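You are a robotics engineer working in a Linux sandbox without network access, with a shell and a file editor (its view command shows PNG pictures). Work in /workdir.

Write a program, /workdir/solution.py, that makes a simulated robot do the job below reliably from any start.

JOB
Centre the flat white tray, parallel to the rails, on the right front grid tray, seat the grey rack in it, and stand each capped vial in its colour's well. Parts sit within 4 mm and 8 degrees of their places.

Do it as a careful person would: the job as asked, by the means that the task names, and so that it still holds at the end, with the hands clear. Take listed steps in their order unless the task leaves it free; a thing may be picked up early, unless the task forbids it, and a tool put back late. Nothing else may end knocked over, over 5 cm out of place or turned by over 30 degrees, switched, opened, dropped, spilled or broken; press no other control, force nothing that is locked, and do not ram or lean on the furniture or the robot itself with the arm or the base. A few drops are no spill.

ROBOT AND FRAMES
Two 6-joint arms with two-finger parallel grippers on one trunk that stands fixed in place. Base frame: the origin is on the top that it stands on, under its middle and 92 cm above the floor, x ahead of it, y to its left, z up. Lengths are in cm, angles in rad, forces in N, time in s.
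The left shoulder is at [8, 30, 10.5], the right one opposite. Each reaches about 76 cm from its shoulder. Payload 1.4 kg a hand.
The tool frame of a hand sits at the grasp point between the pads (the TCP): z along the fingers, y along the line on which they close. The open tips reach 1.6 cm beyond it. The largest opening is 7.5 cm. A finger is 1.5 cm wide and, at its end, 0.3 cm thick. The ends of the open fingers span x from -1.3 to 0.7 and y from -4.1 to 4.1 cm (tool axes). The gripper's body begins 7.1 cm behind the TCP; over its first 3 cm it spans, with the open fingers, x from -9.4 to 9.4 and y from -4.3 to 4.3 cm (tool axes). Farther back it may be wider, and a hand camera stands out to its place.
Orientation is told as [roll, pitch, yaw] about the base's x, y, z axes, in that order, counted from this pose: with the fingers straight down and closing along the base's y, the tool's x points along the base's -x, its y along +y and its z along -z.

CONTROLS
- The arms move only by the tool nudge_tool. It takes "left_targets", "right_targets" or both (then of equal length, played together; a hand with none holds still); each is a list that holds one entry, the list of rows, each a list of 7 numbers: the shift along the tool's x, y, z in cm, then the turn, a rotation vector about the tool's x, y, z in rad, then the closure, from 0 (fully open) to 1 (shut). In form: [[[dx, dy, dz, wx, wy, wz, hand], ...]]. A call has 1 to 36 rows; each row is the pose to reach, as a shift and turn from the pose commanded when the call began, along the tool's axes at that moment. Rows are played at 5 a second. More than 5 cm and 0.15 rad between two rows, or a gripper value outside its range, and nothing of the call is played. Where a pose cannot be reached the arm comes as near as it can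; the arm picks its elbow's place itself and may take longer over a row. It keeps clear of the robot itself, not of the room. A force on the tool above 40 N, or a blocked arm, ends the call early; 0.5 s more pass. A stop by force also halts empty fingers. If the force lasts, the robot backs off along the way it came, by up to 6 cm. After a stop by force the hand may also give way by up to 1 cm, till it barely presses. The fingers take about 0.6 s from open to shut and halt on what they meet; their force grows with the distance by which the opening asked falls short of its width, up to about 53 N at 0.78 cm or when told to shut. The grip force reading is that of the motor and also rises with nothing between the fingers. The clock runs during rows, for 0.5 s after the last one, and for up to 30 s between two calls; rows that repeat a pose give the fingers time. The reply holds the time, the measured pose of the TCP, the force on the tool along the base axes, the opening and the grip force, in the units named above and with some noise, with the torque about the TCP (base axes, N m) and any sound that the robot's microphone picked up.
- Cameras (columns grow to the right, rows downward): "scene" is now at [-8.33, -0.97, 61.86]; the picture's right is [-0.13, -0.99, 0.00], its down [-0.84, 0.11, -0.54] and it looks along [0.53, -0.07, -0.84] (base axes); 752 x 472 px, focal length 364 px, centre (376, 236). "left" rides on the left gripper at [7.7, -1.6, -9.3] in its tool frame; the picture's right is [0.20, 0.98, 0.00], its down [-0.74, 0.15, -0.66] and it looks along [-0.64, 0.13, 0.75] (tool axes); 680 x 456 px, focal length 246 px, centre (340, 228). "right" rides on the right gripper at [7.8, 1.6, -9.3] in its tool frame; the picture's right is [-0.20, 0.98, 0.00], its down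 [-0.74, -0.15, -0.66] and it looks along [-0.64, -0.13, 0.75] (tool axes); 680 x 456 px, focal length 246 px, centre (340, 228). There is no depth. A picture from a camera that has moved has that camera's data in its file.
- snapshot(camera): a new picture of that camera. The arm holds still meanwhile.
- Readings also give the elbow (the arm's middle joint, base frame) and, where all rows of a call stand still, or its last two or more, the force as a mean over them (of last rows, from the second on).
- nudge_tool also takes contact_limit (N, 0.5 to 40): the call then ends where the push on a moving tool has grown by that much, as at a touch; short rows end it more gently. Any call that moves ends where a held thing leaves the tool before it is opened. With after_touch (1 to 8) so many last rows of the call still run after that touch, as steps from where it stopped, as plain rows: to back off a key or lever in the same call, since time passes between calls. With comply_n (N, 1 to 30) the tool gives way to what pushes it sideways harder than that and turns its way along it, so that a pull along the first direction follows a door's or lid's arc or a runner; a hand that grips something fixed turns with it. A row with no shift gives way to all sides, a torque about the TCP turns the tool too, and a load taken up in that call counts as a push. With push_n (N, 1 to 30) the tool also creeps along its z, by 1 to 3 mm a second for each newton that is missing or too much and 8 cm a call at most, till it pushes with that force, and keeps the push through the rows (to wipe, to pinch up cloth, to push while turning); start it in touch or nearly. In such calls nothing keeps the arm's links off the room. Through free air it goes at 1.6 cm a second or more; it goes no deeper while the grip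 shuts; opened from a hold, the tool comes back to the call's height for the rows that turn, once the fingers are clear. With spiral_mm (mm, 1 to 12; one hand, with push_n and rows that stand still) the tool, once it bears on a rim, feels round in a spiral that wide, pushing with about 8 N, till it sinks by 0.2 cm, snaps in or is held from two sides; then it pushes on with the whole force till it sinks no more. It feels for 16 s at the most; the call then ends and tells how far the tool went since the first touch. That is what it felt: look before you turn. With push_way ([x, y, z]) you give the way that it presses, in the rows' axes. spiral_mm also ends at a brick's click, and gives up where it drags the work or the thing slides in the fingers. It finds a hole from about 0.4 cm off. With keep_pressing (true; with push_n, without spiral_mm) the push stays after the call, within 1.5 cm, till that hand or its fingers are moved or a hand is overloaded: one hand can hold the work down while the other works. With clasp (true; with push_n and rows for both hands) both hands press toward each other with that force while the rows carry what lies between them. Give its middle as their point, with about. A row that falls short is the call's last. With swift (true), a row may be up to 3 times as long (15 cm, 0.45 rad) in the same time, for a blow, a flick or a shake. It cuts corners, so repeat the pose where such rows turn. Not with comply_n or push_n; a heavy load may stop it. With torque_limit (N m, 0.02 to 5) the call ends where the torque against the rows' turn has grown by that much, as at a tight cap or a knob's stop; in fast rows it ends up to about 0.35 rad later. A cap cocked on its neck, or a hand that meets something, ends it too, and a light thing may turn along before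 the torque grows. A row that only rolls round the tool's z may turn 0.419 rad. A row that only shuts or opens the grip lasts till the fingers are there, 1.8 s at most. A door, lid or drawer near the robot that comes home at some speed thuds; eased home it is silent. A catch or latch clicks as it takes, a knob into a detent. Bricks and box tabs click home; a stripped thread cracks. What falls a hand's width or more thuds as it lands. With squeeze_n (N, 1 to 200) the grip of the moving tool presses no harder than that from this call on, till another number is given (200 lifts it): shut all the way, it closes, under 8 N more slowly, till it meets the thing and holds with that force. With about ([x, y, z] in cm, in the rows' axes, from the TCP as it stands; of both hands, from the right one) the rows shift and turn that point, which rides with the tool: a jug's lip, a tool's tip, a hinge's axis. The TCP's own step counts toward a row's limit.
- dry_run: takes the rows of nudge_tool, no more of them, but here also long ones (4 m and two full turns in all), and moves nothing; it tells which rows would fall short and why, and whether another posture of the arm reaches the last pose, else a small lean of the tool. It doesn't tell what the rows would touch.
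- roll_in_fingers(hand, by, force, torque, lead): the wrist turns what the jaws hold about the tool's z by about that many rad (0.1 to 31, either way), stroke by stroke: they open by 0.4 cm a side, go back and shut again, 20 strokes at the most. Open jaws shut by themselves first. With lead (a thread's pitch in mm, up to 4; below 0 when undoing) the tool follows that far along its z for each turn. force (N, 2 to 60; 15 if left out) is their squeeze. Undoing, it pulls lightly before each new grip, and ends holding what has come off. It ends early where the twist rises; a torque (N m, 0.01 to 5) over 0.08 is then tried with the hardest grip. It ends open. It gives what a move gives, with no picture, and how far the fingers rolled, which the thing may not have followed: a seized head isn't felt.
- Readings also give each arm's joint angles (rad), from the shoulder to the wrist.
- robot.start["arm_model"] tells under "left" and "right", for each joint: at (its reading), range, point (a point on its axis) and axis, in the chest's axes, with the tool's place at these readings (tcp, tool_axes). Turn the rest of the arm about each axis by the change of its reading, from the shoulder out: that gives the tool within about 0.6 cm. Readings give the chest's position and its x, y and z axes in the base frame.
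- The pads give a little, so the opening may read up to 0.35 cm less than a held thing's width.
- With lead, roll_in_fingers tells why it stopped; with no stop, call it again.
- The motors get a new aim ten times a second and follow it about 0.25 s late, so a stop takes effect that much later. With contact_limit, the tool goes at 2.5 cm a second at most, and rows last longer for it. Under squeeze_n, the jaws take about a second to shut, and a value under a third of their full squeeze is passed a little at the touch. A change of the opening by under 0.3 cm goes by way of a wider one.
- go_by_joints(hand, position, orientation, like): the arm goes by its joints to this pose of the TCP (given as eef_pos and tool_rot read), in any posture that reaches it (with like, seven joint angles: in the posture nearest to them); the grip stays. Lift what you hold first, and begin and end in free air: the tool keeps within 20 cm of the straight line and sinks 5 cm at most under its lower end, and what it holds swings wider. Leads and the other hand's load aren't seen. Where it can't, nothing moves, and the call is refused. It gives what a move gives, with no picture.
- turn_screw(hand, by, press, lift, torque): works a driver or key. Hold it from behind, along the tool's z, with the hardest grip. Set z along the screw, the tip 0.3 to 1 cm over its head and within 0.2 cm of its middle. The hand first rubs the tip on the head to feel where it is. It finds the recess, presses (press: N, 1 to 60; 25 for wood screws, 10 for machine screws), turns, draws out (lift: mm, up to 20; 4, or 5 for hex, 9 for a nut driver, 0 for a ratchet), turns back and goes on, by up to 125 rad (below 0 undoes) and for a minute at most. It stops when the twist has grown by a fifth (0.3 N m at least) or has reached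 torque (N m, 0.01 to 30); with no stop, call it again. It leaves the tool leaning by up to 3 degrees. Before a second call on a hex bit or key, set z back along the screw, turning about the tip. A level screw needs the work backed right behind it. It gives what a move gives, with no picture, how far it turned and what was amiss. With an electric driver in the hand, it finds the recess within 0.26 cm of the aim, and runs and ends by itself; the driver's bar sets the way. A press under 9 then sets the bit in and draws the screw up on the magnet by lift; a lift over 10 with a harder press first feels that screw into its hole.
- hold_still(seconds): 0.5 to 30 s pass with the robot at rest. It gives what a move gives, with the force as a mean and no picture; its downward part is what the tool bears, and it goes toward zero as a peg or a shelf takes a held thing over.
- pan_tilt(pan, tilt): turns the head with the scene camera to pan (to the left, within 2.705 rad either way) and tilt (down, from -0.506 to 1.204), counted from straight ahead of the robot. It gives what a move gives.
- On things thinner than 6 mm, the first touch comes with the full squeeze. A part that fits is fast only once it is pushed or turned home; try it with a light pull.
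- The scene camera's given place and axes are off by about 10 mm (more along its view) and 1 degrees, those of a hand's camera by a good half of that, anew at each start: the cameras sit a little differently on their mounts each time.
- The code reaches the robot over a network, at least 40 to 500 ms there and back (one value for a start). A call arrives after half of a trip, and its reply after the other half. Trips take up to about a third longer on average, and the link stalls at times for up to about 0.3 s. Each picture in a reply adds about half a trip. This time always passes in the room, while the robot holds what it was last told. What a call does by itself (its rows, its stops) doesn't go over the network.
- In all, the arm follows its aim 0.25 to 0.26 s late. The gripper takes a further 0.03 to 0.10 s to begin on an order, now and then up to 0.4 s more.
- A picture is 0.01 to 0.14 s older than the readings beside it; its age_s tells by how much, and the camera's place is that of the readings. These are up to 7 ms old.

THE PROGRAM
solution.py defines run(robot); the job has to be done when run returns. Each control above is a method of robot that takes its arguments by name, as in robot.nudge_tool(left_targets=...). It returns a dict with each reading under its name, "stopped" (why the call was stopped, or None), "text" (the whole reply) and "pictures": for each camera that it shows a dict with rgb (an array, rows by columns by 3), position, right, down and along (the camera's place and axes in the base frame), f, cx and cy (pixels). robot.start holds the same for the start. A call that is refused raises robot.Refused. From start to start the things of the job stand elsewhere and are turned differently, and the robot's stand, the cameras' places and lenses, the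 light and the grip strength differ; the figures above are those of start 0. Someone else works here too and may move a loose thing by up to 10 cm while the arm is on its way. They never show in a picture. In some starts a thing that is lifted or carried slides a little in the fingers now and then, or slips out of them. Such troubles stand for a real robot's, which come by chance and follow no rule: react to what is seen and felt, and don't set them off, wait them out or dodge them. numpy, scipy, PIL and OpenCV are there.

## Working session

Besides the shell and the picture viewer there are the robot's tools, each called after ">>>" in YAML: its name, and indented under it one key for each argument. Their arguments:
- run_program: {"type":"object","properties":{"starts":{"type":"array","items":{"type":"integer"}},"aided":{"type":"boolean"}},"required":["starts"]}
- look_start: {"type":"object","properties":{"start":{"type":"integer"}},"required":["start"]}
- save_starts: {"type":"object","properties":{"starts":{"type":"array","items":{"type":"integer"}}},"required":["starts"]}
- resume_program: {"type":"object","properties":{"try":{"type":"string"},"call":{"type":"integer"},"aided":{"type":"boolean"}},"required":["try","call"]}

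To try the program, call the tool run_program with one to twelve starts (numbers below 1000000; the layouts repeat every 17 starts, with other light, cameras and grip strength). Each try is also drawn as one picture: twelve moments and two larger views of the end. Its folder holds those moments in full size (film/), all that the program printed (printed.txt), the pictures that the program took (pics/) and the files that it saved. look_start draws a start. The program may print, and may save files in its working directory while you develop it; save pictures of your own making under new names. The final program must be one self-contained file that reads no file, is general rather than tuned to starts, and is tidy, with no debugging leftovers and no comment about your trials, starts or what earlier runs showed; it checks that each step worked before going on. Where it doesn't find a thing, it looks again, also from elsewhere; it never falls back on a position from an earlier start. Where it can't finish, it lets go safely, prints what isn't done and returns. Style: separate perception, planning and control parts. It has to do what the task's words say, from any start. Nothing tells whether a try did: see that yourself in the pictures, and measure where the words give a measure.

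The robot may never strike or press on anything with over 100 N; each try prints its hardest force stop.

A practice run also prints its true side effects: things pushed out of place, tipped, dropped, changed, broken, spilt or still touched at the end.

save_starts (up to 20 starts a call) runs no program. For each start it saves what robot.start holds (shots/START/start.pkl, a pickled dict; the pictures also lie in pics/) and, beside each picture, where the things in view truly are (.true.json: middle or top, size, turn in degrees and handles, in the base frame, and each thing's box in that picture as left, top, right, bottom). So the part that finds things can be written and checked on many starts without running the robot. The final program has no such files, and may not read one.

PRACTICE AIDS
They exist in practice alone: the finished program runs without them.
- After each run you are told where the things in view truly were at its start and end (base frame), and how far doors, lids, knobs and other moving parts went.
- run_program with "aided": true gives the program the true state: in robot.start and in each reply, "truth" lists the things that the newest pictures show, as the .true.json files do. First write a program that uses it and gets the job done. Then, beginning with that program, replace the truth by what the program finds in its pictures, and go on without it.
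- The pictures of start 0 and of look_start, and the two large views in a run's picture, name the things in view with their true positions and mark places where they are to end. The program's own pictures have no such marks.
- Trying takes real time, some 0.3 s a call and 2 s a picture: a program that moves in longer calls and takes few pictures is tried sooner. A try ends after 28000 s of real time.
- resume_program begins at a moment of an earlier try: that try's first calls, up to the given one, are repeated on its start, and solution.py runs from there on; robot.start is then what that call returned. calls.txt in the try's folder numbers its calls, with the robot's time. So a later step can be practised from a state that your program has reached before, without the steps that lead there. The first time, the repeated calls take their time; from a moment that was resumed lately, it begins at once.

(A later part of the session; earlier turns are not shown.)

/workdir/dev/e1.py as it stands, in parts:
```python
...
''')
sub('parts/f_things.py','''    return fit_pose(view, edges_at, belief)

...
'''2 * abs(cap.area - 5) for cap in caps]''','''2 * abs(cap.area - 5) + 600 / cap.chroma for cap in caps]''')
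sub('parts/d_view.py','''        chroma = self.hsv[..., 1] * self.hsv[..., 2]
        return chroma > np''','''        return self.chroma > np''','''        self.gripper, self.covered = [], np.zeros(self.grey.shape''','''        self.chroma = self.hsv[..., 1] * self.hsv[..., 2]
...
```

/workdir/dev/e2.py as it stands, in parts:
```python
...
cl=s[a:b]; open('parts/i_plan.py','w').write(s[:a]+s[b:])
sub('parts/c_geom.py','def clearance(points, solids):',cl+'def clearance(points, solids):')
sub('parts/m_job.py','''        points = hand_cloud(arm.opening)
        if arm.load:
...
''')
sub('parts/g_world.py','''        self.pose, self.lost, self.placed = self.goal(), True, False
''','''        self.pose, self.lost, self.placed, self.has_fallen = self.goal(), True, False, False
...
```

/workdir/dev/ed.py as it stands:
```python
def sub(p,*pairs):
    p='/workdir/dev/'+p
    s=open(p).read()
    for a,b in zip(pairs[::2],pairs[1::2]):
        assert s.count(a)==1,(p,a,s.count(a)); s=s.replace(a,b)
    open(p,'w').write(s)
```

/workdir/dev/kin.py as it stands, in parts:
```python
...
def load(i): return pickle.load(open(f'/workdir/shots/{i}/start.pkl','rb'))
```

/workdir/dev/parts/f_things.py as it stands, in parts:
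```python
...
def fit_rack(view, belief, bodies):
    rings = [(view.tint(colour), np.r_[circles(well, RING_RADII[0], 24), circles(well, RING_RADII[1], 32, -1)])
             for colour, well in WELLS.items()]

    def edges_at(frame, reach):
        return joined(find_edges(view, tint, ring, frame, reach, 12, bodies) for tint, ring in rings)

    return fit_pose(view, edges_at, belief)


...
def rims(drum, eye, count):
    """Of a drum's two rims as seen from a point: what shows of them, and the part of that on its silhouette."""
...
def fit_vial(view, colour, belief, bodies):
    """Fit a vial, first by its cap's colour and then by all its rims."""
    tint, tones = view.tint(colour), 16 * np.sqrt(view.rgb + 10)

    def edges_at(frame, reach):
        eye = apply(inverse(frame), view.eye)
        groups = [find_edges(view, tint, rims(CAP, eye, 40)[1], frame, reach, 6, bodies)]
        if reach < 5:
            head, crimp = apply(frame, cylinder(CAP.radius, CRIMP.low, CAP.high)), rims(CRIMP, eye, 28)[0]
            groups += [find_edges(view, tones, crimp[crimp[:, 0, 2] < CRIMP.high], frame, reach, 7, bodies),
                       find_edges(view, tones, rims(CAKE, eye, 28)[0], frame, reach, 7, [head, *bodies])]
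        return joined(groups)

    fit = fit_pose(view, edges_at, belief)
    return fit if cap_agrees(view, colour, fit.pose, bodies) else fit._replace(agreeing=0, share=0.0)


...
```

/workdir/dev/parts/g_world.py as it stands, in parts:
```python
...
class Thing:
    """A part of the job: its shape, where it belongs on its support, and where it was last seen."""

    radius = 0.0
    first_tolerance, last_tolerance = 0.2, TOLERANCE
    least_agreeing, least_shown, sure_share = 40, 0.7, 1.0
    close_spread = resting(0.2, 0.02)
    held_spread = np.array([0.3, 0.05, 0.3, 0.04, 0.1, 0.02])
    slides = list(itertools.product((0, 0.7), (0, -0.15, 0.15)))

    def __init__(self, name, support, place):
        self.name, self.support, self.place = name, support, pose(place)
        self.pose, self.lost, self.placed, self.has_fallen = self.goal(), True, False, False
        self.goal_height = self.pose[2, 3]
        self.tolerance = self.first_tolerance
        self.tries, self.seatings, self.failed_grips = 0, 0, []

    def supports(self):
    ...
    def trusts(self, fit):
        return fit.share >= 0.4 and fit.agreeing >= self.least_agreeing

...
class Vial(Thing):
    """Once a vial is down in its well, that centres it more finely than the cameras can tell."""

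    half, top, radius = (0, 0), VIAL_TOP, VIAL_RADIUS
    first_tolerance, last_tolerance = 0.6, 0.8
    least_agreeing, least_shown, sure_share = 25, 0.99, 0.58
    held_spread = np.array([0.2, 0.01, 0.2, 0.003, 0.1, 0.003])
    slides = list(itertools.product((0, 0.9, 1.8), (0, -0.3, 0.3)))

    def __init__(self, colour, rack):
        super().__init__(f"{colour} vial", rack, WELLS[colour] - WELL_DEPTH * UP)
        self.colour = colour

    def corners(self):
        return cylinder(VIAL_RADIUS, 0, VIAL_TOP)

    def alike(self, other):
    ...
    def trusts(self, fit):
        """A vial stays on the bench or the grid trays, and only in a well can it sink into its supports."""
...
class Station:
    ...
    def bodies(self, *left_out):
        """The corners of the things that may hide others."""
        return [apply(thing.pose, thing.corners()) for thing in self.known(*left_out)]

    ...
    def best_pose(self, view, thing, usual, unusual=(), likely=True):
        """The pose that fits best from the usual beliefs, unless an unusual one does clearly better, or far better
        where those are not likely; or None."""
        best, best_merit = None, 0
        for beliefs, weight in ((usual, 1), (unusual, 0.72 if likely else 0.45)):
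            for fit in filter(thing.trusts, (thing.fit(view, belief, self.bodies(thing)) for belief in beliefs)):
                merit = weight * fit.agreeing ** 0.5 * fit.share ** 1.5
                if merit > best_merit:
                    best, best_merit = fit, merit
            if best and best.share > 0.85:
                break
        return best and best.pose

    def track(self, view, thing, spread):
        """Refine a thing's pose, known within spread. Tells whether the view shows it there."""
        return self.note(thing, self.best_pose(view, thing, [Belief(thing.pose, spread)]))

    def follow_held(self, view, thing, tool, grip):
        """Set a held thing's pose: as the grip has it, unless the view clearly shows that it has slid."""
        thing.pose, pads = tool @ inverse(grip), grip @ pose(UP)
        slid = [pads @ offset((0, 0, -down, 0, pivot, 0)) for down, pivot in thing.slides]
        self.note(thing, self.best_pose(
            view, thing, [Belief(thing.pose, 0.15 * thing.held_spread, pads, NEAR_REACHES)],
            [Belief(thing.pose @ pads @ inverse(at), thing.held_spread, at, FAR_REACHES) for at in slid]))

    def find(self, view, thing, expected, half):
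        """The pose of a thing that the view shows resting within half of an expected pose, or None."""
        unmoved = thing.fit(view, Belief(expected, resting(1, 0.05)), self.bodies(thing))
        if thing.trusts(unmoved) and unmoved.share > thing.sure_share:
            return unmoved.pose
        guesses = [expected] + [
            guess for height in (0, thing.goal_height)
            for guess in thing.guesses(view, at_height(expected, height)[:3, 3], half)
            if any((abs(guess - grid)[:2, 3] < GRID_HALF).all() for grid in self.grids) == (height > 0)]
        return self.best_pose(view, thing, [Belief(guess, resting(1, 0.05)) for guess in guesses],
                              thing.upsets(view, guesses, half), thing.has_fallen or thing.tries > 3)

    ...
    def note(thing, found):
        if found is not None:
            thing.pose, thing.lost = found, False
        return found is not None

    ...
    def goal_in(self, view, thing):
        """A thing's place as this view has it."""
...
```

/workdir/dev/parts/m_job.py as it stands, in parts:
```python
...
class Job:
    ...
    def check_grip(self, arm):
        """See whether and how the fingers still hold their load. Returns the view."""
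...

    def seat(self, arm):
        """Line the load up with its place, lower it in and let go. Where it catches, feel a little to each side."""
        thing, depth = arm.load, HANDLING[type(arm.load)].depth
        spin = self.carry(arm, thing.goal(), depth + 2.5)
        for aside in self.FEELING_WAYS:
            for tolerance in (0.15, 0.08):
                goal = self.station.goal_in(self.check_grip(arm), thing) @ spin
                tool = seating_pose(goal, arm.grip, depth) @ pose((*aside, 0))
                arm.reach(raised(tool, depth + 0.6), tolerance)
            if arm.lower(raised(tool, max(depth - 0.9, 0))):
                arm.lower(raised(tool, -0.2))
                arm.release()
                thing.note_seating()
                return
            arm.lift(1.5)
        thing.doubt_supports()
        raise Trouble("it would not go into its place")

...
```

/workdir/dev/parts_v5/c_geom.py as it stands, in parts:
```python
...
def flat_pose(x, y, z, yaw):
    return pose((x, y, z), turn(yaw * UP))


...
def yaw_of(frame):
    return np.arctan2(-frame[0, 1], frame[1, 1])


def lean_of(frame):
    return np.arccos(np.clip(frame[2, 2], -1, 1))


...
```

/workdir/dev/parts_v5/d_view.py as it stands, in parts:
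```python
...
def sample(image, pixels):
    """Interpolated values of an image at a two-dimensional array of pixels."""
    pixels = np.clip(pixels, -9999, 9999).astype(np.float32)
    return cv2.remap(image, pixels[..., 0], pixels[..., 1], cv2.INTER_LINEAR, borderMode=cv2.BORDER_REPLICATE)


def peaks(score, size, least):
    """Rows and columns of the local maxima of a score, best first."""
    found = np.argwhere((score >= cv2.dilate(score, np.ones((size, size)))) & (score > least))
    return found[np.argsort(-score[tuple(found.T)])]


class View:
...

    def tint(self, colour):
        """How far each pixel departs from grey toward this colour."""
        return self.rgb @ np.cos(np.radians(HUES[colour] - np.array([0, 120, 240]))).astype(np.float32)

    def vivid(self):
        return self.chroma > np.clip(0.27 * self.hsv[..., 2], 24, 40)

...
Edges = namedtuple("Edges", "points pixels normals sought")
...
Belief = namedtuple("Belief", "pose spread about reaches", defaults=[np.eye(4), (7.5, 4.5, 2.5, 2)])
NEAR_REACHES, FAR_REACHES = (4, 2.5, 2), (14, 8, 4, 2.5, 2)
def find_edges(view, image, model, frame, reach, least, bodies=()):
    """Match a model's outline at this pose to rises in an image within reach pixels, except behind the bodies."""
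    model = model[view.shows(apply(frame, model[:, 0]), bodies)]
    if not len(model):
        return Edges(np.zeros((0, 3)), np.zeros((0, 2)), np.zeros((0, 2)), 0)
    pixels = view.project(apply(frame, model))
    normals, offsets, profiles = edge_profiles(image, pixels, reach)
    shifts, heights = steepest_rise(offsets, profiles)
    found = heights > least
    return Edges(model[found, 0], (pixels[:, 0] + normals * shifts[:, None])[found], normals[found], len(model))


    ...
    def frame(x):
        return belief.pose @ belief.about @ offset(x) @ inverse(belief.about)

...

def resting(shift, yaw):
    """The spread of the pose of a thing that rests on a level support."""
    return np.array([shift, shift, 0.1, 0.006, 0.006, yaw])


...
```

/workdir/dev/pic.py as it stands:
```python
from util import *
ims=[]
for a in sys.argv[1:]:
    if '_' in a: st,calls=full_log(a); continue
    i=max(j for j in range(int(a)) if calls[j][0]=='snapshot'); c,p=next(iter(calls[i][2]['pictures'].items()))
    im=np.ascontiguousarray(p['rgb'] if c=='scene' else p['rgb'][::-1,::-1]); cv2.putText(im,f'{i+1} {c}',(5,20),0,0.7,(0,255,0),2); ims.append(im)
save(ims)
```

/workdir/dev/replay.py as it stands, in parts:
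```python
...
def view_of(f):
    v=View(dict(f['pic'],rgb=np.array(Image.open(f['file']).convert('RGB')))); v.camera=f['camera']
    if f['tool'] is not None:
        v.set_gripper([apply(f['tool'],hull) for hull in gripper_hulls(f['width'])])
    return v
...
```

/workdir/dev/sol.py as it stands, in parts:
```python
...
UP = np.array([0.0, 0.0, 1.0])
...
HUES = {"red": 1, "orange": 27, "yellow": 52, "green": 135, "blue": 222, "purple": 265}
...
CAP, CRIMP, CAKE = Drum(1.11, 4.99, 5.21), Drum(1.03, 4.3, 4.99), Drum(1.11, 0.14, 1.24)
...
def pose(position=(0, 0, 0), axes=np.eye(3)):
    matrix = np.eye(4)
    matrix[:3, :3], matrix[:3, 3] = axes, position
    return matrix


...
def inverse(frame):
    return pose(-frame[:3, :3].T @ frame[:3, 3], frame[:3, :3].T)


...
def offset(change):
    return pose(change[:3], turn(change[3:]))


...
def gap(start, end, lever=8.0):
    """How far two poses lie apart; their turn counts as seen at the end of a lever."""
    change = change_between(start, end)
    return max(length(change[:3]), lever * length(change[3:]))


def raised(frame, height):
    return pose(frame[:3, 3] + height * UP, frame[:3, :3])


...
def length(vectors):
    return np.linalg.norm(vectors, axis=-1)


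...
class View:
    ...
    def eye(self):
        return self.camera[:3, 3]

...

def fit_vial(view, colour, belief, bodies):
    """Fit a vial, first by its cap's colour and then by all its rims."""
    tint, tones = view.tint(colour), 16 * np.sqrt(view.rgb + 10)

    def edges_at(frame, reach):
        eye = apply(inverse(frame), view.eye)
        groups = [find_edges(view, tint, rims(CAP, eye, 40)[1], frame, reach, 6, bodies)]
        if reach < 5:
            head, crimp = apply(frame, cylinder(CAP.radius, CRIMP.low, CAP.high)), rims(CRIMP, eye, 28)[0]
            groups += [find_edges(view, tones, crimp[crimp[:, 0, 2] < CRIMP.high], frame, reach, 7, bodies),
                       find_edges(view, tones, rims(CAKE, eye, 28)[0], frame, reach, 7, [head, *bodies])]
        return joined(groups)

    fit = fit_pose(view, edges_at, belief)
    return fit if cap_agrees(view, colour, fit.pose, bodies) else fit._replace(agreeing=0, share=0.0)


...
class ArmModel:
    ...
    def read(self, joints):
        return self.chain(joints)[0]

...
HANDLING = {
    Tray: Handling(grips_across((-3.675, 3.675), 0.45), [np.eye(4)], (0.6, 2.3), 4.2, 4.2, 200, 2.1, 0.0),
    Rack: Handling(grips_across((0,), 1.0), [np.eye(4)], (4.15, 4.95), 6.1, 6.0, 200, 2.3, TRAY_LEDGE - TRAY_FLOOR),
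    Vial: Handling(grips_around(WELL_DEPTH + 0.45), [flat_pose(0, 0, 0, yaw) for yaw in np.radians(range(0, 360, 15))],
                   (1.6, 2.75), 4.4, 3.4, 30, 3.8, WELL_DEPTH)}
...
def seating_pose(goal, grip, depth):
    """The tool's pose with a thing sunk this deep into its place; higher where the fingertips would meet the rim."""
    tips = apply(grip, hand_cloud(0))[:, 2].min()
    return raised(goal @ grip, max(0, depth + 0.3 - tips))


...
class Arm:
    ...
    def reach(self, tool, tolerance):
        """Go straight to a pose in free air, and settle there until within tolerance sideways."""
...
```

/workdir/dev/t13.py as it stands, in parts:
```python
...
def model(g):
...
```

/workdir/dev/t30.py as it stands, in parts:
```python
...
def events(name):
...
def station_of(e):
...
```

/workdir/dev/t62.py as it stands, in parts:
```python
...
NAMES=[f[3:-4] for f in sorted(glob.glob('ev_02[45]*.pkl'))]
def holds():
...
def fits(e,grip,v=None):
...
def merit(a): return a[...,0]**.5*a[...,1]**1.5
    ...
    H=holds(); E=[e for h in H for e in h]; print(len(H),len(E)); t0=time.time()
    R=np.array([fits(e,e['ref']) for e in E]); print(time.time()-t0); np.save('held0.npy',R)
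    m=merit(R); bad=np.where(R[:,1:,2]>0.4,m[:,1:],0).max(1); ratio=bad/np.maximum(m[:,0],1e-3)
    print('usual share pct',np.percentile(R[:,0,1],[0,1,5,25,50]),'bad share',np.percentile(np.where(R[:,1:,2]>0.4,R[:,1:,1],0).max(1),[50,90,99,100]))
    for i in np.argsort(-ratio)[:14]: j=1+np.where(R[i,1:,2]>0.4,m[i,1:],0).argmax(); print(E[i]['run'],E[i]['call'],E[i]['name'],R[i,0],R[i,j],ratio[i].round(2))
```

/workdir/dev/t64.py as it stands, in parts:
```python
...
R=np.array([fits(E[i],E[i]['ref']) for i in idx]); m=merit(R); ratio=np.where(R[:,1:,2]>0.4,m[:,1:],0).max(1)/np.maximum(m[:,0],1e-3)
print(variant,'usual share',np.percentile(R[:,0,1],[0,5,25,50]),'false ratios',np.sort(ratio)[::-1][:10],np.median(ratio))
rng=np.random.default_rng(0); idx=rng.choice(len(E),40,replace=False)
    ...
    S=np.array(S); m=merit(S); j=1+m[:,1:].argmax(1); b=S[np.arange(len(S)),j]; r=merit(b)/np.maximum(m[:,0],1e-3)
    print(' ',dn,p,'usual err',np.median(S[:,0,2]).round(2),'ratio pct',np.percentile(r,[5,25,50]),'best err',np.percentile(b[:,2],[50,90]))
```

```bash
cd /workdir/dev && python - <<'E'
from ed import sub
sub('parts/d_view.py', '''    def tint(self, colour):
        """How far each pixel departs from grey toward this colour."""
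        return self.rgb @ np.cos(np.radians(HUES[colour] - np.array([0, 120, 240]))).astype(np.float32)

''', '', '''def peaks(score, size, least):''', '''def tint(rgb, colour):
    """How far each pixel departs from grey toward this colour."""
    return rgb @ np.cos(np.radians(HUES[colour] - np.array([0, 120, 240]))).astype(np.float32)


def peaks(score, size, least):''',
'''    """Match a model's outline at this pose to rises in an image within reach pixels, except behind the bodies."""
''', '''    """Match a model's outline at this pose to rises in an image within reach pixels, except behind the bodies.
    In colour, only those count that run the outline's way."""
''',
'''    found = heights > least
    return Edges(model[found, 0], (pixels[:, 0] + normals * shifts[:, None])[found], normals[found], len(model))
''', '''    matches, found = pixels[:, 0] + normals * shifts[:, None], heights > least
    if image.ndim == 3:
        along = normals[:, ::-1] * (1, -1)
        before, after = sample(image, np.array([matches - along, matches + along]))
        found &= length(after - before) < 0.5 * heights
    return Edges(model[found, 0], matches[found], normals[found], len(model))
''', '''def resting(shift, yaw):''', '''def merit_of(fit):
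    return fit.agreeing ** 0.5 * fit.share ** 1.5


def resting(shift, yaw):''')
sub('parts/f_things.py', '''    rings = [(view.tint(colour), np.r_''', '''    rings = [(tint(view.rgb, colour), np.r_''',
'''find_edges(view, tint, ring, frame, reach, 12, bodies) for tint, ring in rings)''', '''find_edges(view, image, ring, frame, reach, 12, bodies) for image, ring in rings)''',
'''    tint, tones = view.tint(colour), 16 * np.sqrt(view.rgb + 10)
''', '''    tones = 16 * np.sqrt(view.rgb + 10)
    cap_tint = tint(tones, colour)
''', '''find_edges(view, tint, rims(CAP, eye, 40)[1], frame, reach, 6, bodies)''', '''find_edges(view, cap_tint, rims(CAP, eye, 40)[1], frame, reach, 4.5, bodies)''')
sub('parts/g_world.py', '''                merit = weight * fit.agreeing ** 0.5 * fit.share ** 1.5
                if merit > best_merit:
                    best, best_merit = fit, merit
''', '''                if weight * merit_of(fit) > best_merit:
                    best, best_merit = fit, weight * merit_of(fit)
''', '''        thing.pose, pads = tool @ inverse(grip), grip @ pose(UP)
        slid = [pads @ offset((0, 0, -down, 0, pivot, 0)) for down, pivot in thing.slides]
        self.note(thing, self.best_pose(
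            view, thing, [Belief(thing.pose, 0.15 * thing.held_spread, pads, NEAR_REACHES)],
            [Belief(thing.pose @ pads @ inverse(at), thing.held_spread, at, FAR_REACHES) for at in slid]))
''', '''        held, pads, bodies = tool @ inverse(grip), grip @ pose(UP), self.bodies(thing)
        fit = thing.fit(view, Belief(held, 0.15 * thing.held_spread, pads, NEAR_REACHES), bodies)
        if fit.share < 0.85:
            spots = [pads @ offset((0, 0, -down, 0, pivot, 0)) for down, pivot in thing.slides]
            beliefs = [Belief(held @ pads @ inverse(spot), thing.held_spread, spot, FAR_REACHES) for spot in spots]
            slid = max((thing.fit(view, belief, bodies) for belief in beliefs), key=merit_of)
            if merit_of(slid) > thing.slide_proof * merit_of(fit):
                fit = slid
        thing.pose = fit.pose if thing.trusts(fit) else held
''', '''    slides = list(itertools.product((0, 0.7), (0, -0.15, 0.15)))
''', '''    slides, slide_proof = list(itertools.product((0, 0.7), (0, -0.15, 0.15))), 1.4
''', '''    slides = list(itertools.product((0, 0.9, 1.8), (0, -0.3, 0.3)))
''', '''    slides, slide_proof = list(itertools.product((0, 0.9, 1.8), (0, -0.3, 0.3))), 2.5
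''')
sub('parts/m_job.py', '''    def seat(self, arm):
''', '''    def line_up(self, arm, spin, aside):
        """Bring the load just above its place, looking again while it slides. Returns the tool's pose to seat it."""
        depth = HANDLING[type(arm.load)].depth
        for look in range(4):
            grip = arm.grip
            goal = self.station.goal_in(self.check_grip(arm), arm.load) @ spin
            tool = seating_pose(goal, arm.grip, depth) @ pose((*aside, 0))
            arm.reach(raised(tool, depth + 0.6), 0.08 if look else 0.15)
            if look and gap(grip, arm.grip, 3) < 0.3:
                break
        return tool

    def seat(self, arm):
''', '''            for tolerance in (0.15, 0.08):
                goal = self.station.goal_in(self.check_grip(arm), thing) @ spin
                tool = seating_pose(goal, arm.grip, depth) @ pose((*aside, 0))
                arm.reach(raised(tool, depth + 0.6), tolerance)
''', '''            tool = self.line_up(arm, spin, aside)
''')
E
bash build.sh; export OMP_NUM_THREADS=1; python t30.py 025_start114 025_start108 024_start42 024_start50 021_start37 > o1.txt 2>&1 & python t30.py 025_start113 025_start109 024_start62 024_start41 025_start117 > o2.txt 2>&1; wait; cat o1.txt o2.txt | tr -s ' ' | cut -c1-220
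```

```text
025_start114 346 follow_held check_grip right yellow vial old [ -0.5 1.12 5.9 -14.86 19.15 74.69] new [-0.24 2.14 6.36 0.14 -0.1 75.75] None
025_start114 369 find locate right yellow vial old [ 1.17 3.99 6.85 78.38 63.13 -78.15] new [ 0.34 4.12 6.91 74.75 65.3 -75.05] None
025_start114 387 find locate right yellow vial old [ 1.14 4. 6.87 78.42 63.18 -78.11] new [ 0.97 4.02 7.09 78.35 63.21 -78.06] None
025_start114 490 follow_held check_grip right purple vial old [-30.39 11.81 -0.09 0.1 0.95 -0.01] new [-30.17 11.81 -0.23 0.04 -0.04 -0. ] None
025_start114 495 follow_held check_grip right purple vial old [-30.14 11.69 2.5 -0.34 -0.26 -0.13] new [-30.41 11.7 2.68 -0.37 0.6 -0.14] None
025_start114 500 follow_held check_grip right purple vial old [ 0.3 -10.54 8.52 1.1 0.3 -89.77] new [ 0.3 -10.83 8.26 0.68 -0.14 -89.77] None
025_start114 528 find locate right yellow vial old [-9.87 1.06 5.22 -3.67 -9.27 -0. ] new None None
025_start114 561 find locate right yellow vial old [ 2.14 3.54 6.9 105.76 35.66 -105.91] new None None
025_start114 154 0 35
025_start108 320 find locate right yellow vial old [ 0.12 2.18 4.21 -0.04 -0.11 -0.04] new [ 0.14 1.86 6.12 -0.12 -0.45 -60.29] None
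025_start108 147 0 29
024_start42 122 find locate right red vial old None new [ 0.61 9.83 4.14 0.05 0.08 -0. ] (array([-20.6, 20. , 2.6]), 0)
024_start42 540 follow_held check_grip left red vial old [-0.12 11.46 6.38 10.42 -3.07 60.44] new [-0.06 11.22 6.67 -0.34 -0.31 60.62] (array([-0.1, 11.4, 9.3]), 2)
024_start42 559 find locate left purple vial old [ 0.25 -11.37 4.2 -0.07 -0.44 45.18] new [ 0.03 -11.17 4.25 -0.14 -0.51 45.18] (array([ 0.1, -11.3, 6.7]), 0)
024_start42 147 0 29
024_start50 77 find notices_moves right yellow vial old [-29.43 16.82 0.16 0.03 0.04 -0. ] new [-30.06 18.13 0.03 0.04 0.04 -0. ] (array([-28.7, 15.2, 2.6]), 0)
024_start50 110 find notices_moves right red vial old [-25.33 29.78 -0.02 0.02 0.02 -0. ] new [-24.1 26.15 0.21 -0.02 -0.04 0. ] (array([-23.5, 24.5, 2.6]), 0)
024_start50 560 find locate right red vial old [ 0.03 11.3 4.16 -0.28 -0.29 89.84] new [-1.1 10.75 4.77 1.63 -2.95 0. ] (array([-0.1, 11.3, 6.7]), 0)
024_start50 560 find locate right purple vial old [ 0.2 -11.24 4.13 0.34 0.13 -59.96] new [ -1.21 -10.41 4.82 -1.23 -2.75 -0. ] (array([ 0. , -11.2, 6.7]), 0)
024_start50 159 0 34
021_start37 174 find notices_moves left blue vial old [ -13.27 16.4 1.2 109.6 30.17 -110.17] new None (array([-20.7, 14.2, 2.6]), 0)
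021_start37 156 0 25
025_start113 660 find locate left red vial old [ 0.11 11.2 4.17 -0.08 -0.11 30.01] new [-0.81 10.95 4.65 1.09 -2.76 0. ] None
025_start113 161 0 31
025_start109 121 find survey scene white tray old [ 1.03 -29.15 0.15 -0.31 -15.79 -0.13] new [ 1.54 -29.22 0.06 -0.26 -0.22 -0.22] None
025_start109 127 find locate right white tray old [ 1.81 -29.53 -0.44 0.23 -18.27 -0.05] new [ 1.03 -30.52 0.92 -0.15 -15.63 0.07] None
025_start109 127 find notices_moves right red vial old [-30.35 14.5 0.03 0.06 0.04 -0. ] new [-30.6 14.86 -0.01 0.06 0.04 -0. ] None
025_start109 599 follow_held check_grip right green vial old [ -0.04 -2.27 8.67 -6.68 1.87 -149.3 ] new [ 0.09 -2.27 8.69 -0.06 0.08 -149.47] None
025_start109 169 0 34
024_start62 731 find locate left red vial old [ 0.31 11.45 4.04 0.09 -0.22 15.62] new [ 0.03 11.36 4.13 0.14 -0.45 15.62] (array([-0.1, 11.3, 6.7]), 0)
024_start62 731 find locate left purple vial old [ 0.33 -11.29 4.09 -0.15 0.1 -59.27] new [ 0.06 -11.09 4.15 -0.17 -0.07 -59.27] (array([ 0.2, -11.1, 6.7]), 0)
024_start62 196 0 37
024_start41 683 follow_held check_grip right green vial old [-31.87 29.69 2.15 -4.55 -3.33 -0.14] new [-32.08 29.91 2.2 -0.44 0.76 -0.25] (array([-32.1, 29.9, 4.8]), 1)
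024_start41 709 find locate right green vial old [-0.13 -2.64 4.13 -0.03 -0.73 -0.28] new [ -0.88 -2.42 4.37 0.52 -0.27 -135.04] (array([-0.1, -2.5, 6.7]), 0)
024_start41 163 0 30
025_start117 139 0 24
```

```bash
cd /workdir/runs; for r in 108:145 109:113 109:454 109:565 113:179 113:354 113:506 113:580 117:244 117:475; do s=${r%:*}; c=${r#*:}; echo "== $s"; grep -B6 -A2 "^$c !!!!" 025_start$s/trace.txt | cut -c1-130; done
```

```text
== 108
137 locate True white [ 0.04 0.06 2.69 0.01 -0.17 -0.06] (332, 0.93) None
137 judge white tray True
139 pick right grey rack -73/0 [0. 0.] 0.0 0.0 ====
142 locate True grey [-28.97 -14.98 0.07 -0.03 -0.01 17.33] (266, 1.0) None
144 reach 0.12 [ 0.1 0. -0.01]
145 track False grey [-28.97 -14.98 0.07 -0.03 -0.01 17.33] (0, 0.0) None
145 !!!! Setback: it was lost from sight
148 search grey rack
153 pick right grey rack -72/0 [0. 0.] 0.0 0.0 ====
== 109
93 search white tray
99 pick right white tray 90/0 [-3.67 0. ] 0.0 1.9 ====
102 locate True white [ 1.72 -29.66 -0.4 -0.09 -17.92 0.07] (117, 1.0) None
104 reach 0.12 [-0.06 -0.07 0.06]
105 track True white [ 1.81 -29.66 -0.5 0.32 -17.72 0.38] (141, 0.76) None
113 lower False [-0.16 -0.17 1.73] z 0.33 [-5.4, 3.1, 21.1]
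113 !!!! Setback: the fingers met something on their way down
116 search white tray
123 pick right white tray 90/-30 [ 3.67 -0.4 ] 0.0 1.9 ====
== 109
440 pick right green vial 120/-30 [ 0.2 -0.35] -1.5 1.2 ====
443 locate True green [-33.41 29.08 0. 0.01 0.19 -0. ] (78, 0.83) None
451 reach 0.12 [-0.1 -0.05 0.08]
452 track True green [-33.37 29.04 -0.02 0.22 0.39 0. ] (84, 0.88) None
453 allows NOT follow lower
454 allows NOT follow lower
454 !!!! Setback: the right arm would meet the robot's own body
457 search green vial
461 locate True green [-33.35 29.04 -0.06 0.12 0.3 0. ] (75, 0.8) None
== 109
552 judge purple vial True
553 allows NOT may_take <genexpr>
554 allows NOT may_take <genexpr>
556 pick right green vial 90/-40 [-0. -0.51] -1.5 3.3 ====
560 locate True green [-33.36 29.07 -0.09 0.36 0.14 0.01] (79, 0.84) None
563 allows NOT follow reach
565 !!!! Setback: the right arm did not get there: out of reach
568 search green vial
575 pick right green vial 150/-40 [ 0.45 -0.26] 0.0 3.5 ====
== 113
171 locate True white [ 0.15 -0.08 2.69 -0.02 -0.36 0.16] (331, 0.95) None
171 judge white tray True
173 pick right grey rack -85/20 [ 0. -0.27] 0.0 0.6 ====
176 locate True grey [-25.84 -21.67 0.15 0.14 -0.02 4.98] (293, 1.0) None
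178 reach 0.12 [-0.12 0.01 0. ]
179 track False grey [-25.84 -21.67 0.15 0.14 -0.02 4.98] (293, 1.0) None
179 !!!! Setback: it was lost from sight
182 search grey rack
188 pick right grey rack -85/20 [ 0. -8.27] 0.0 3.8 ====
== 113
346 locate True yellow [-33.39 1.3 -0. -0.06 -0.12 -0. ] (69, 0.83) None
348 reach 0.12 [ 0.04 -0.05 -0. ]
349 track True yellow [-33.42 1.31 -0.03 -0. -0.28 0. ] (69, 0.81) None
350 allows NOT follow lower
353 allows NOT follow lower
354 allows NOT follow lower
354 !!!! Setback: the right arm would meet the robot's own body
357 search yellow vial
361 locate True yellow [-33.37 1.33 -0.01 -0.08 -0.45 -0. ] (70, 0.84) None
== 113
500 locate True yellow [-33.3 1.29 -0. -0.06 -0.6 -0. ] (75, 0.88) None
501 allows NOT follow reach
503 reach 0.12 [-0.03 -0.04 0.32]
504 track True yellow [-33.35 1.33 -0.04 0.01 -0.74 -0. ] (77, 0.87) None
505 allows NOT follow lower
506 allows NOT follow lower
506 !!!! Setback: the right arm would meet the robot's own body
509 search yellow vial
515 allows NOT may_take <genexpr>
== 113
570 allows NOT may_take <genexpr>
571 allows NOT may_take <genexpr>
572 allows NOT may_take <genexpr>
573 allows NOT may_take <genexpr>
574 pick right yellow vial 30/0 [0. 0.] 1.5 1.6 ====
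578 locate True yellow [-33.43 1.29 0. -0.09 -0.11 -0. ] (69, 0.83) None
580 !!!! Setback: the right arm did not get there: out of reach
583 search yellow vial
590 allows NOT may_take <genexpr>
== 117
233 locate True red [-0.12 11.15 3.93 -0.18 -0.12 75.09] (43, 0.81) None
233 judge red vial True
235 pick right orange vial -45/0 [0. 0.] 0.0 0.3 ====
239 locate True orange [-29.59 6.6 0. 0.13 -0.04 0. ] (66, 0.79) None
241 reach 0.12 [ 0.04 -0.05 -0.02]
242 track True orange [-29.59 6.61 -0.04 0.11 -0.21 -0. ] (71, 0.83) None
244 !!!! Setback: the right arm did not get there: out of reach
247 search orange vial
252 locate True orange [-29.59 6.57 -0.07 0.06 -0.15 -0. ] (70, 0.83) None
== 117
466 pick right orange vial 105/-10 [ 0.04 -0.13] -1.5 0.9 ====
470 locate True orange [-29.63 6.64 -0.04 -0.18 -0.17 -0. ] (80, 0.92) None
472 reach 0.12 [-0.1 -0.05 -0.03]
473 track True orange [-29.63 6.71 -0.05 -0.31 -0.23 -0. ] (76, 0.81) None
474 allows NOT follow lower
475 allows NOT follow lower
475 !!!! Setback: the right arm would meet the robot's own body
478 search orange vial
484 allows NOT may_take <genexpr>
```

```bash
cd /workdir/dev && cat > t65.py <<'E'
"""shares of true and false vial fits by kind of view"""
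from t62 import *
import sol,collections
src=open('sol.py').read()
def variant(o,t):
    s=src.replace('< 0.5 * heights',f'< {o} * heights')
    if not t: s=s.replace('cap_tint = tint(tones, colour)','cap_tint = tint(view.rgb, colour) * 0.75')
    ns={}; exec(s,ns); return ns
V={k:variant(*k) for k in((99,0),(99,1),(1.0,1),(0.7,1),(0.5,1))}
S=collections.defaultdict(list); rng=np.random.default_rng(0)
for n in NAMES[int(sys.argv[1])::2]:
    if '114' in n: continue
    Ev=events(n); last=max(e['call'] for e in Ev if e['kind']=='follow_held'); seen=set()
    for e in Ev:
        if 'vial' not in e['name'] or e['kind']!='find' or e['result'] is None: continue
        s,t=station_of(e); P=e['result']; v=view_of(e); dist=length(P[:3,3]-v.eye); inrack=P[0,3]>-5
        if e['by']=='notices_moves' and (rng.random()>0.25 or dist>30): continue
        kind=('rack-final' if e['name'] in seen else 'rack-near') if inrack else e['by']
        if inrack: seen.add(e['name'])
        B=s.bodies(t)
        S[kind].append([ns['fit_vial'](v,t.colour,Belief(P,resting(1,0.05)),B).share for ns in V.values()])
        if inrack:
            Q=raised(P,0.7)@pose(-0.7*(P[:3,3]+5*UP-v.eye)*(1,1,0)/abs(P[2,3]+5-v.eye[2])@P[:3,:3])
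            S[kind+' false up'].append([ns['fit_vial'](v,t.colour,Belief(Q,resting(1,0.05)),B).share for ns in V.values()])
pickle.dump(dict(S),open(f's65_{sys.argv[1]}.pkl','wb'))
E
export OMP_NUM_THREADS=1; python t65.py 0 & python t65.py 1; wait; python - <<'E'
import pickle,numpy as np
np.set_printoptions(precision=2)
a,b=[pickle.load(open(f's65_{i}.pkl','rb')) for i in(0,1)]
for k in a:
    x=np.array(a[k]+b.get(k,[])); print(k,len(x)); 
    for p in((0,2,10,50) if 'false' not in k else (50,90,100)): print('  ',p,np.percentile(x,p,axis=0))
E
```

```text
locate 147
   0 [0.7  0.61 0.61 0.61 0.61]
   2 [0.76 0.7  0.69 0.69 0.66]
   10 [0.8  0.78 0.78 0.76 0.74]
   50 [0.86 0.86 0.86 0.85 0.84]
notices_moves 28
   0 [0.72 0.72 0.72 0.72 0.72]
   2 [0.73 0.75 0.75 0.74 0.73]
   10 [0.77 0.79 0.79 0.78 0.76]
   50 [0.85 0.86 0.86 0.85 0.84]
rack-near 102
   0 [0.25 0.31 0.22 0.23 0.14]
   2 [0.72 0.77 0.77 0.75 0.75]
   10 [0.81 0.85 0.83 0.83 0.81]
   50 [0.91 0.92 0.92 0.91 0.91]
rack-near false up 102
   50 [0.53 0.5  0.49 0.49 0.49]
   90 [0.62 0.66 0.64 0.64 0.64]
   100 [0.68 0.7  0.74 0.74 0.72]
rack-final 103
   0 [0.68 0.56 0.54 0.48 0.46]
   2 [0.72 0.57 0.56 0.54 0.54]
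   10 [0.84 0.67 0.67 0.65 0.64]
   50 [0.94 0.92 0.91 0.91 0.89]
rack-final false up 103
   50 [0.68 0.67 0.67 0.66 0.63]
   90 [0.79 0.78 0.78 0.77 0.76]
   100 [0.87 0.89 0.88 0.88 0.88]
```

```bash
cd /workdir/dev && python pic.py 025_start108 145 320 025_start113 179 660
```

```text
(no output)
```

View /workdir/pics/a.png

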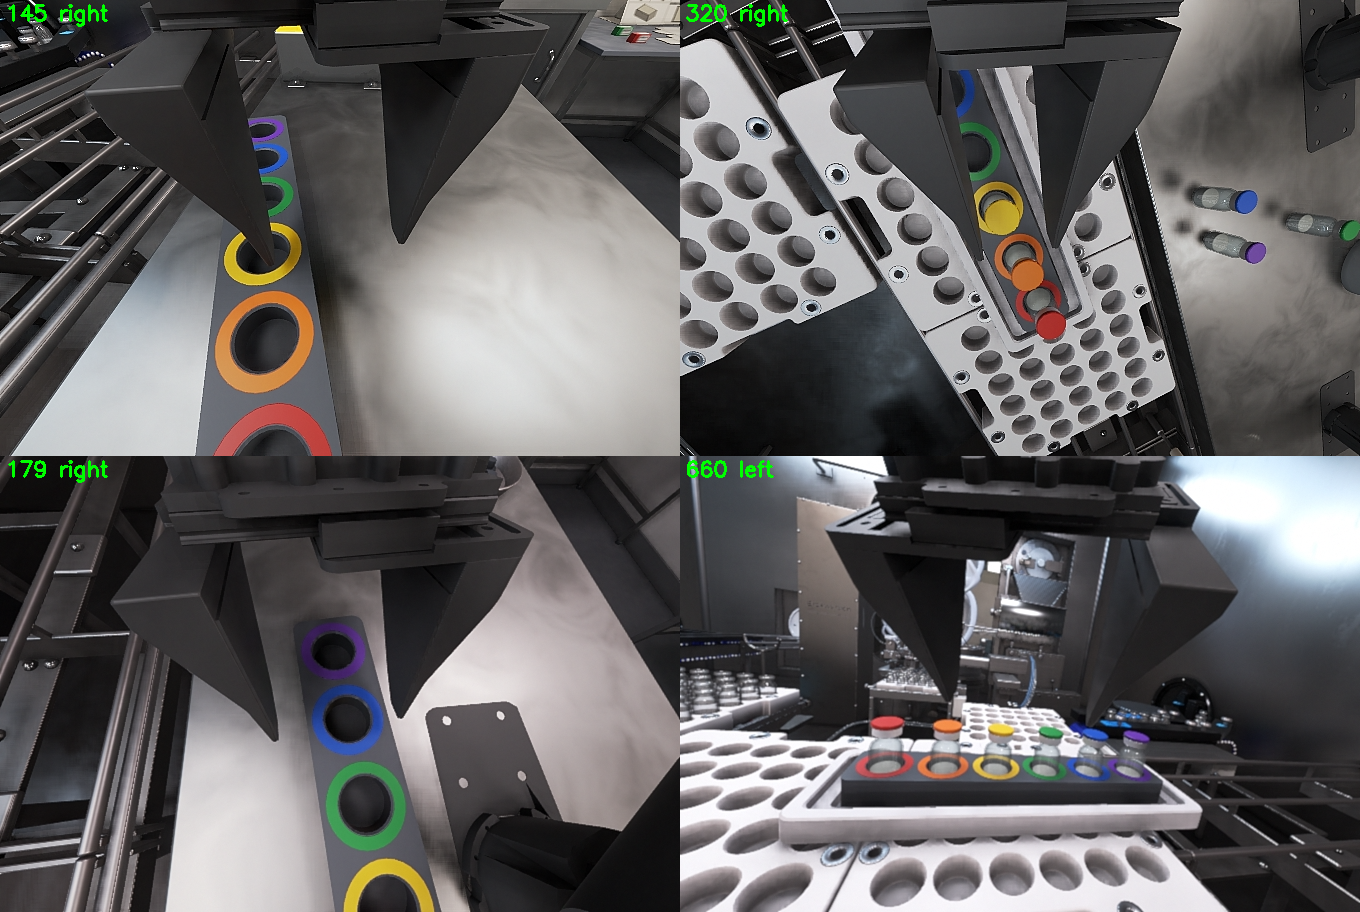

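```bash
cd /workdir/dev && cat > t66.py <<'E'
from t62 import *
import sol
src=open('sol.py').read()
o,k=float(sys.argv[1]),float(sys.argv[2])
s=src.replace('< 0.5 * heights',f'< {o} * heights').replace('cap_tint = tint(tones, colour)',f'cap_tint = tint(view.rgb, colour) * {4.5/k}')
ns={}; exec(s,ns); sol.fit_vial=ns['fit_vial']
H=holds(); E=[e for h in H for e in h]; R0=np.load('held0.npy'); m=merit(R0); ratio=np.where(R0[:,1:,2]>0.4,m[:,1:],0).max(1)/np.maximum(m[:,0],1e-3)
idx=np.argsort(-ratio)[:120]
R=np.array([fits(E[i],E[i]['ref']) for i in idx]); m=merit(R); ratio=np.where(R[:,1:,2]>0.4,m[:,1:],0).max(1)/np.maximum(m[:,0],1e-3)
j=1+m[:,1:].argmax(1); b=R[np.arange(len(R)),j]; r=np.where(b[:,2]>0.4,merit(b)/np.maximum(m[:,0],1e-3),0); top=np.argsort(-r)[:6]
print(o,k,'usual share',np.percentile(R[:,0,1],[0,5,25,50]),'false ratios',np.sort(ratio)[::-1][:10],'winning',r[top],b[top,2])
rng=np.random.default_rng(0); idx=rng.choice(len(E),40,replace=False)
for dn,p in((0,0.15),(0,0.3),(0.5,0.15)):
    S=[]
    for k,i in enumerate(idx):
        e=E[i]; g=e['ref']@pose(UP)@offset((0,0,dn,0,p*(-1)**k,0))@pose(-UP); S.append(fits(e,g))
    S=np.array(S); m=merit(S); j=1+m[:,1:].argmax(1); b=S[np.arange(len(S)),j]; r=merit(b)/np.maximum(m[:,0],1e-3)
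    print(' ',dn,p,'usual err',np.median(S[:,0,2]).round(2),'ratio pct',np.percentile(r,[5,25,50]),'best err',np.percentile(b[:,2],[50,90]))
E
export OMP_NUM_THREADS=1; (python t66.py 0.7 3 > o1.txt; python t66.py 0.7 1.5 >> o1.txt) 2>&1 & (python t66.py 99 3 > o2.txt; python t66.py 0.5 2 >> o2.txt) 2>&1; wait; cat o1.txt o2.txt
```

```text
0.7 3.0 usual share [0.31 0.48 0.63 0.7 ] false ratios [3.92 1.91 1.81 1.45 1.39 1.27 1.26 1.19 1.18 1.14] winning [3.92 1.91 1.81 1.45 1.26 1.18] [0.45 0.43 0.47 0.42 0.76 0.61]
  0 0.15 usual err 0.39 ratio pct [2.15 3.45 6.3 ] best err [0.06 0.19]
  0 0.3 usual err 0.83 ratio pct [ 2.95  6.83 11.17] best err [0.07 0.19]
  0.5 0.15 usual err 0.68 ratio pct [3.62 5.66 9.61] best err [0.09 0.17]
0.7 1.5 usual share [0.35 0.48 0.64 0.71] false ratios [3.23 1.91 1.81 1.45 1.36 1.27 1.2  1.19 1.18 1.14] winning [3.23 1.91 1.81 1.45 1.18 1.14] [0.47 0.43 0.47 0.42 0.61 0.62]
  0 0.15 usual err 0.39 ratio pct [2.25 3.34 6.24] best err [0.06 0.19]
  0 0.3 usual err 0.83 ratio pct [2.95 6.56 9.89] best err [0.06 0.18]
  0.5 0.15 usual err 0.68 ratio pct [3.61 5.78 9.72] best err [0.09 0.17]
99.0 3.0 usual share [0.35 0.53 0.67 0.74] false ratios [3.36 1.85 1.76 1.51 1.32 1.28 1.27 1.23 1.21 1.19] winning [1.85 1.76 1.32 1.23 1.21 1.14] [0.44 0.59 0.41 0.75 0.61 0.94]
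  0 0.15 usual err 0.38 ratio pct [1.88 2.92 4.84] best err [0.05 0.19]
  0 0.3 usual err 0.82 ratio pct [2.47 5.18 8.27] best err [0.06 0.19]
  0.5 0.15 usual err 0.68 ratio pct [3.01 4.97 7.15] best err [0.09 0.17]
0.5 2.0 usual share [0.27 0.46 0.61 0.67] false ratios [5.13 2.47 1.99 1.74 1.59 1.51 1.41 1.23 1.23 1.21] winning [5.13 2.47 1.74 1.59 1.23 1.14] [0.45 0.42 0.48 0.46 0.61 0.6 ]
  0 0.15 usual err 0.39 ratio pct [2.06 3.58 7.42] best err [0.06 0.2 ]
  0 0.3 usual err 0.83 ratio pct [ 3.63  7.58 13.1 ] best err [0.07 0.19]
  0.5 0.15 usual err 0.68 ratio pct [ 3.87  6.38 12.01] best err [0.1  0.18]
```

```bash
cd /workdir/dev && python - <<'E'
from ed import sub
sub('parts/d_view.py', '''def tint(rgb, colour):
    """How far each pixel departs from grey toward this colour."""
    return rgb @ np.cos(np.radians(HUES[colour] - np.array([0, 120, 240]))).astype(np.float32)


''', '', '''    def vivid(self):''', '''    def tint(self, colour):
        """How far each pixel departs from grey toward this colour."""
        return self.rgb @ np.cos(np.radians(HUES[colour] - np.array([0, 120, 240]))).astype(np.float32)

    def vivid(self):''', '< 0.5 * heights', '< 0.7 * heights')
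sub('parts/f_things.py', '''    rings = [(tint(view.rgb, colour), np.r_''', '''    rings = [(view.tint(colour), np.r_''',
'''find_edges(view, image, ring, frame, reach, 12, bodies) for image, ring in rings)''', '''find_edges(view, tint, ring, frame, reach, 12, bodies) for tint, ring in rings)''', 
'''    tones = 16 * np.sqrt(view.rgb + 10)
    cap_tint = tint(tones, colour)
''', '''    tint, tones = view.tint(colour), 16 * np.sqrt(view.rgb + 10)
''', '''find_edges(view, cap_tint, rims(CAP, eye, 40)[1], frame, reach, 4.5, bodies)''', '''find_edges(view, tint, rims(CAP, eye, 40)[1], frame, reach, 2.5, bodies)''')
sub('parts/g_world.py', '(0, -0.3, 0.3))), 2.5', '(0, -0.3, 0.3))), 2.2',
'''        unmoved = thing.fit(view, Belief(expected, resting(1, 0.05)), self.bodies(thing))
''', '''        belief = Belief(expected, resting(1, 0.05), levelled(expected))
        unmoved = max((thing.fit(view, belief._replace(reaches=reaches), self.bodies(thing))
                       for reaches in (belief.reaches, NEAR_REACHES)), key=merit_of)
''', '''[Belief(thing.pose, spread)]))''', '''[Belief(thing.pose, spread, levelled(thing.pose))]))''',
'''[Belief(guess, resting(1, 0.05)) for guess in guesses],''', '''[Belief(guess, belief.spread, levelled(guess)) for guess in guesses],''')
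sub('parts/c_geom.py', '''def lean_of(frame):''', '''def levelled(frame):
    """The level frame at a frame's origin, told in that frame."""
    return inverse(frame) @ flat_pose(*frame[:3, 3], yaw_of(frame))


def lean_of(frame):''')
E
bash build.sh; export OMP_NUM_THREADS=1; python t30.py 025_start114 025_start108 024_start42 024_start50 021_start37 025_start110 025_start111 024_start47 018_start17 018_start22 > o1.txt 2>&1 & python t30.py 025_start113 025_start109 024_start62 024_start41 025_start117 025_start112 025_start115 025_start118 024_start52 021_start40 > o2.txt 2>&1; wait; cat o1.txt o2.txt | tr -s ' ' | cut -c1-220
```

```text
025_start114 346 follow_held check_grip right yellow vial old [ -0.5 1.12 5.9 -14.86 19.15 74.69] new [-0.24 2.14 6.36 0.13 -0.09 75.75] None
025_start114 369 find locate right yellow vial old [ 1.17 3.99 6.85 78.38 63.13 -78.15] new [ 0.48 4.1 6.78 74.94 65.13 -75.27] None
025_start114 387 find locate right yellow vial old [ 1.14 4. 6.87 78.42 63.18 -78.11] new [ 0.83 4.05 6.84 77.26 63.95 -77.05] None
025_start114 490 follow_held check_grip right purple vial old [-30.39 11.81 -0.09 0.1 0.95 -0.01] new [-30.17 11.81 -0.22 0.04 0.07 -0. ] None
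025_start114 495 follow_held check_grip right purple vial old [-30.14 11.69 2.5 -0.34 -0.26 -0.13] new [-30.41 11.7 2.69 -0.37 0.55 -0.14] None
025_start114 500 follow_held check_grip right purple vial old [ 0.3 -10.54 8.52 1.1 0.3 -89.77] new [ 0.3 -10.83 8.26 0.77 -0.05 -89.77] None
025_start114 528 find locate right yellow vial old [-9.87 1.06 5.22 -3.67 -9.27 -0. ] new None None
025_start114 537 find locate right yellow vial old [ 2.5 3.17 5.81 105.88 35.55 -105.98] new [ 1.85 3.44 6.42 104.57 36.94 -104.97] None
025_start114 561 find locate right yellow vial old [ 2.14 3.54 6.9 105.76 35.66 -105.91] new [ 4.32 3.39 6.08 103.9 37.98 -104.05] None
025_start114 564 find locate right yellow vial old [ 2.17 3.32 6.18 105.65 35.7 -105.91] new [ 1.55 3.47 6.88 105.43 35.71 -105.99] None
025_start114 588 find locate right yellow vial old [ 1.94 3.48 6.88 105.37 35.78 -105.91] new [ 3.23 3.41 6.37 103.84 37.68 -104.4 ] None
025_start114 154 0 33
025_start108 320 find locate right yellow vial old [ 0.12 2.18 4.21 -0.04 -0.11 -0.04] new [ 0.13 1.89 6.13 -0.06 -0.36 -60.39] None
025_start108 147 0 29
024_start42 80 find locate right red vial old [ 0.65 9.97 4.11 0.01 0.04 -0. ] new None (array([-20.6, 20. , 2.6]), 0)
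024_start42 540 follow_held check_grip left red vial old [-0.12 11.46 6.38 10.42 -3.07 60.44] new [-0.05 11.21 6.67 -0.6 -0.24 60.62] (array([-0.1, 11.4, 9.3]), 2)
024_start42 147 0 29
024_start50 110 find notices_moves right red vial old [-25.33 29.78 -0.02 0.02 0.02 -0. ] new [-24.11 26.15 0.22 -0.02 -0.03 0. ] (array([-23.5, 24.5, 2.6]), 0)
024_start50 159 0 33
021_start37 174 find notices_moves left blue vial old [ -13.27 16.4 1.2 109.6 30.17 -110.17] new None (array([-20.7, 14.2, 2.6]), 0)
021_start37 156 0 29
025_start110 143 0 29
025_start111 128 0 25
024_start47 91 find locate right red vial old None new [-20.29 30.11 0.03 -0.14 -0.03 -0. ] (array([-20.3, 30.1, 2.6]), 0)
024_start47 398 follow_held check_grip right green vial old [-0.05 -2.35 5.97 -0.5 -0.05 -0.07] new [-0.05 -2.59 6.25 0.12 -0.04 -0.07] (array([-0.1, -2.6, 9. ]), 0)
024_start47 156 0 30
018_start17 137 0 26
018_start22 196 find notices_moves left green vial old None new [-33. 25.42 -0. -1.27 -1.74 -0. ] (array([-33.1, 25.5, 2.6]), 0)
018_start22 158 0 32
025_start113 129 find notices_moves right orange vial old None new [-24.47 1.06 -0. -0.01 0.01 0. ] None
025_start113 161 0 29
025_start109 121 find survey scene white tray old [ 1.03 -29.15 0.15 -0.31 -15.79 -0.13] new [ 1.54 -29.22 0.06 -0.26 -0.22 -0.22] None
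025_start109 127 find locate right white tray old [ 1.81 -29.53 -0.44 0.23 -18.27 -0.05] new [ 0.83 -29.59 0.44 0.1 -15.86 -0.38] None
025_start109 599 follow_held check_grip right green vial old [ -0.04 -2.27 8.67 -6.68 1.87 -149.3 ] new [ 0.09 -2.27 8.7 0.06 0.05 -149.47] None
025_start109 616 find locate right green vial old [ -0.4 -2.28 4.24 0.19 -0.93 -149.98] new [ 0.03 -2.33 4.1 -0.01 -0.19 -0. ] None
025_start109 169 0 35
024_start62 196 0 40
024_start41 683 follow_held check_grip right green vial old [-31.87 29.69 2.15 -4.55 -3.33 -0.14] new [-32.1 29.92 2.23 -0.28 0.92 -0.25] (array([-32.1, 29.9, 4.8]), 1)
024_start41 163 0 32
025_start117 139 0 28
025_start112 128 0 23
025_start115 417 follow_held check_grip right blue vial old [ -0.11 -6.63 8.81 1.14 0.52 -119.7 ] new [ -0.15 -6.81 8.62 0.91 0.32 -119.7 ] None
025_start115 147 0 29
025_start118 128 0 23
024_start52 404 follow_held check_grip right blue vial old [-22.41 1.88 0.06 0.45 -0.38 -0. ] new [-22.39 1.98 -0.24 -0.63 -0.12 -0. ] (array([-22.4, 2.1, 2.6]), 0)
024_start52 144 0 29
021_start40 57 find locate right purple vial old [ 0.35 -11.24 4.09 0.04 -0. 0. ] new None (array([-22.4, 17.5, 2.6]), 0)
021_start40 248 find locate left yellow vial old [-32.89 7.6 0.09 -0.17 0. 0. ] new [-33.09 8.2 0.53 0.35 1.19 -15.05] (array([-32.8, 7.8, 2.6]), 0)
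021_start40 177 0 35
```

```bash
cd /workdir/dev && cat t57.py; python t57.py 025_start108 320 yellow | head -14 | tr -s ' '| cut -c1-200; python t57.py 021_start40 248 yellow | head -6 | tr -s ' '| cut -c1-200;  python t57.py 025_start114 374 yellow | head -6 | tr -s ' '| cut -c1-200
```

```text
from t30 import *
e=[e for e in events(sys.argv[1]) if e['call']==int(sys.argv[2]) and e['kind']=='find' and sys.argv[3] in e['name']][0]
s,t=station_of(e); v=view_of(e); F=[]
of=type(t).fit
def fit(self,view,b,bodies):
    r=of(self,view,b,bodies); print(d(b.pose),'->',d(r.pose),r.agreeing,round(r.share,2)); F.append(r.pose); return r
type(t).fit=fit
r=s.find(v,t,*e['args']); print(tr(e))
save([overlay(e,P,v) for P in (F[0],r)])
[ 0.07 2.22 6.13 0.22 -0.31 -60.29] -> [ 0.13 1.89 6.13 -0.06 -0.36 -60.39] 36 0.49
[ 0.07 2.22 6.13 0.22 -0.31 -60.29] -> [ 0.1 2.14 6.15 0.24 -0.33 -60.28] 22 0.3
[ 0.07 2.22 6.13 0.22 -0.31 -60.29] -> [ 0.13 1.89 6.13 -0.06 -0.36 -60.39] 36 0.49
None
[-32.63 7.57 0.66 0.62 1.39 -15.34] -> [-33.09 8.2 0.53 0.35 1.19 -15.05] 61 0.64
[-32.63 7.57 0.66 0.62 1.39 -15.34] -> [-32.7 7.4 0.62 0.51 1.36 -15.18] 14 0.15
(array([-32.8, 7.8, 2.6]), 0)
[ 1.17 3.99 6.85 78.38 63.13 -78.15] -> [ 0.93 4.24 6.9 79.15 62.59 -78.87] 14 0.17
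[ 1.17 3.99 6.85 78.38 63.13 -78.15] -> [ 1.2 4.16 6.85 80.27 61.64 -80.07] 9 0.11
[ 1.17 3.99 6.85 78.38 63.13 -78.15] -> [ 0.93 4.24 6.9 79.15 62.59 -78.87] 14 0.17
NoneTraceback (most recent call last):
  File "/workdir/dev/t57.py", line 9, in <module>
    save([overlay(e,P,v) for P in (F[0],r)])
          ~~~~~~~^^^^^^^
  File "/workdir/dev/replay.py", line 49, in overlay
    v=v or view_of(f); P=f['pose'] if P is None else P; im=v.rgb.copy(); im[cv2.Canny(v.covered*255,50,50)>0]=(0,200,255); eye=apply(inverse(P),v.eye)
                         ~^^^^^^^^
KeyError: 'pose'
```

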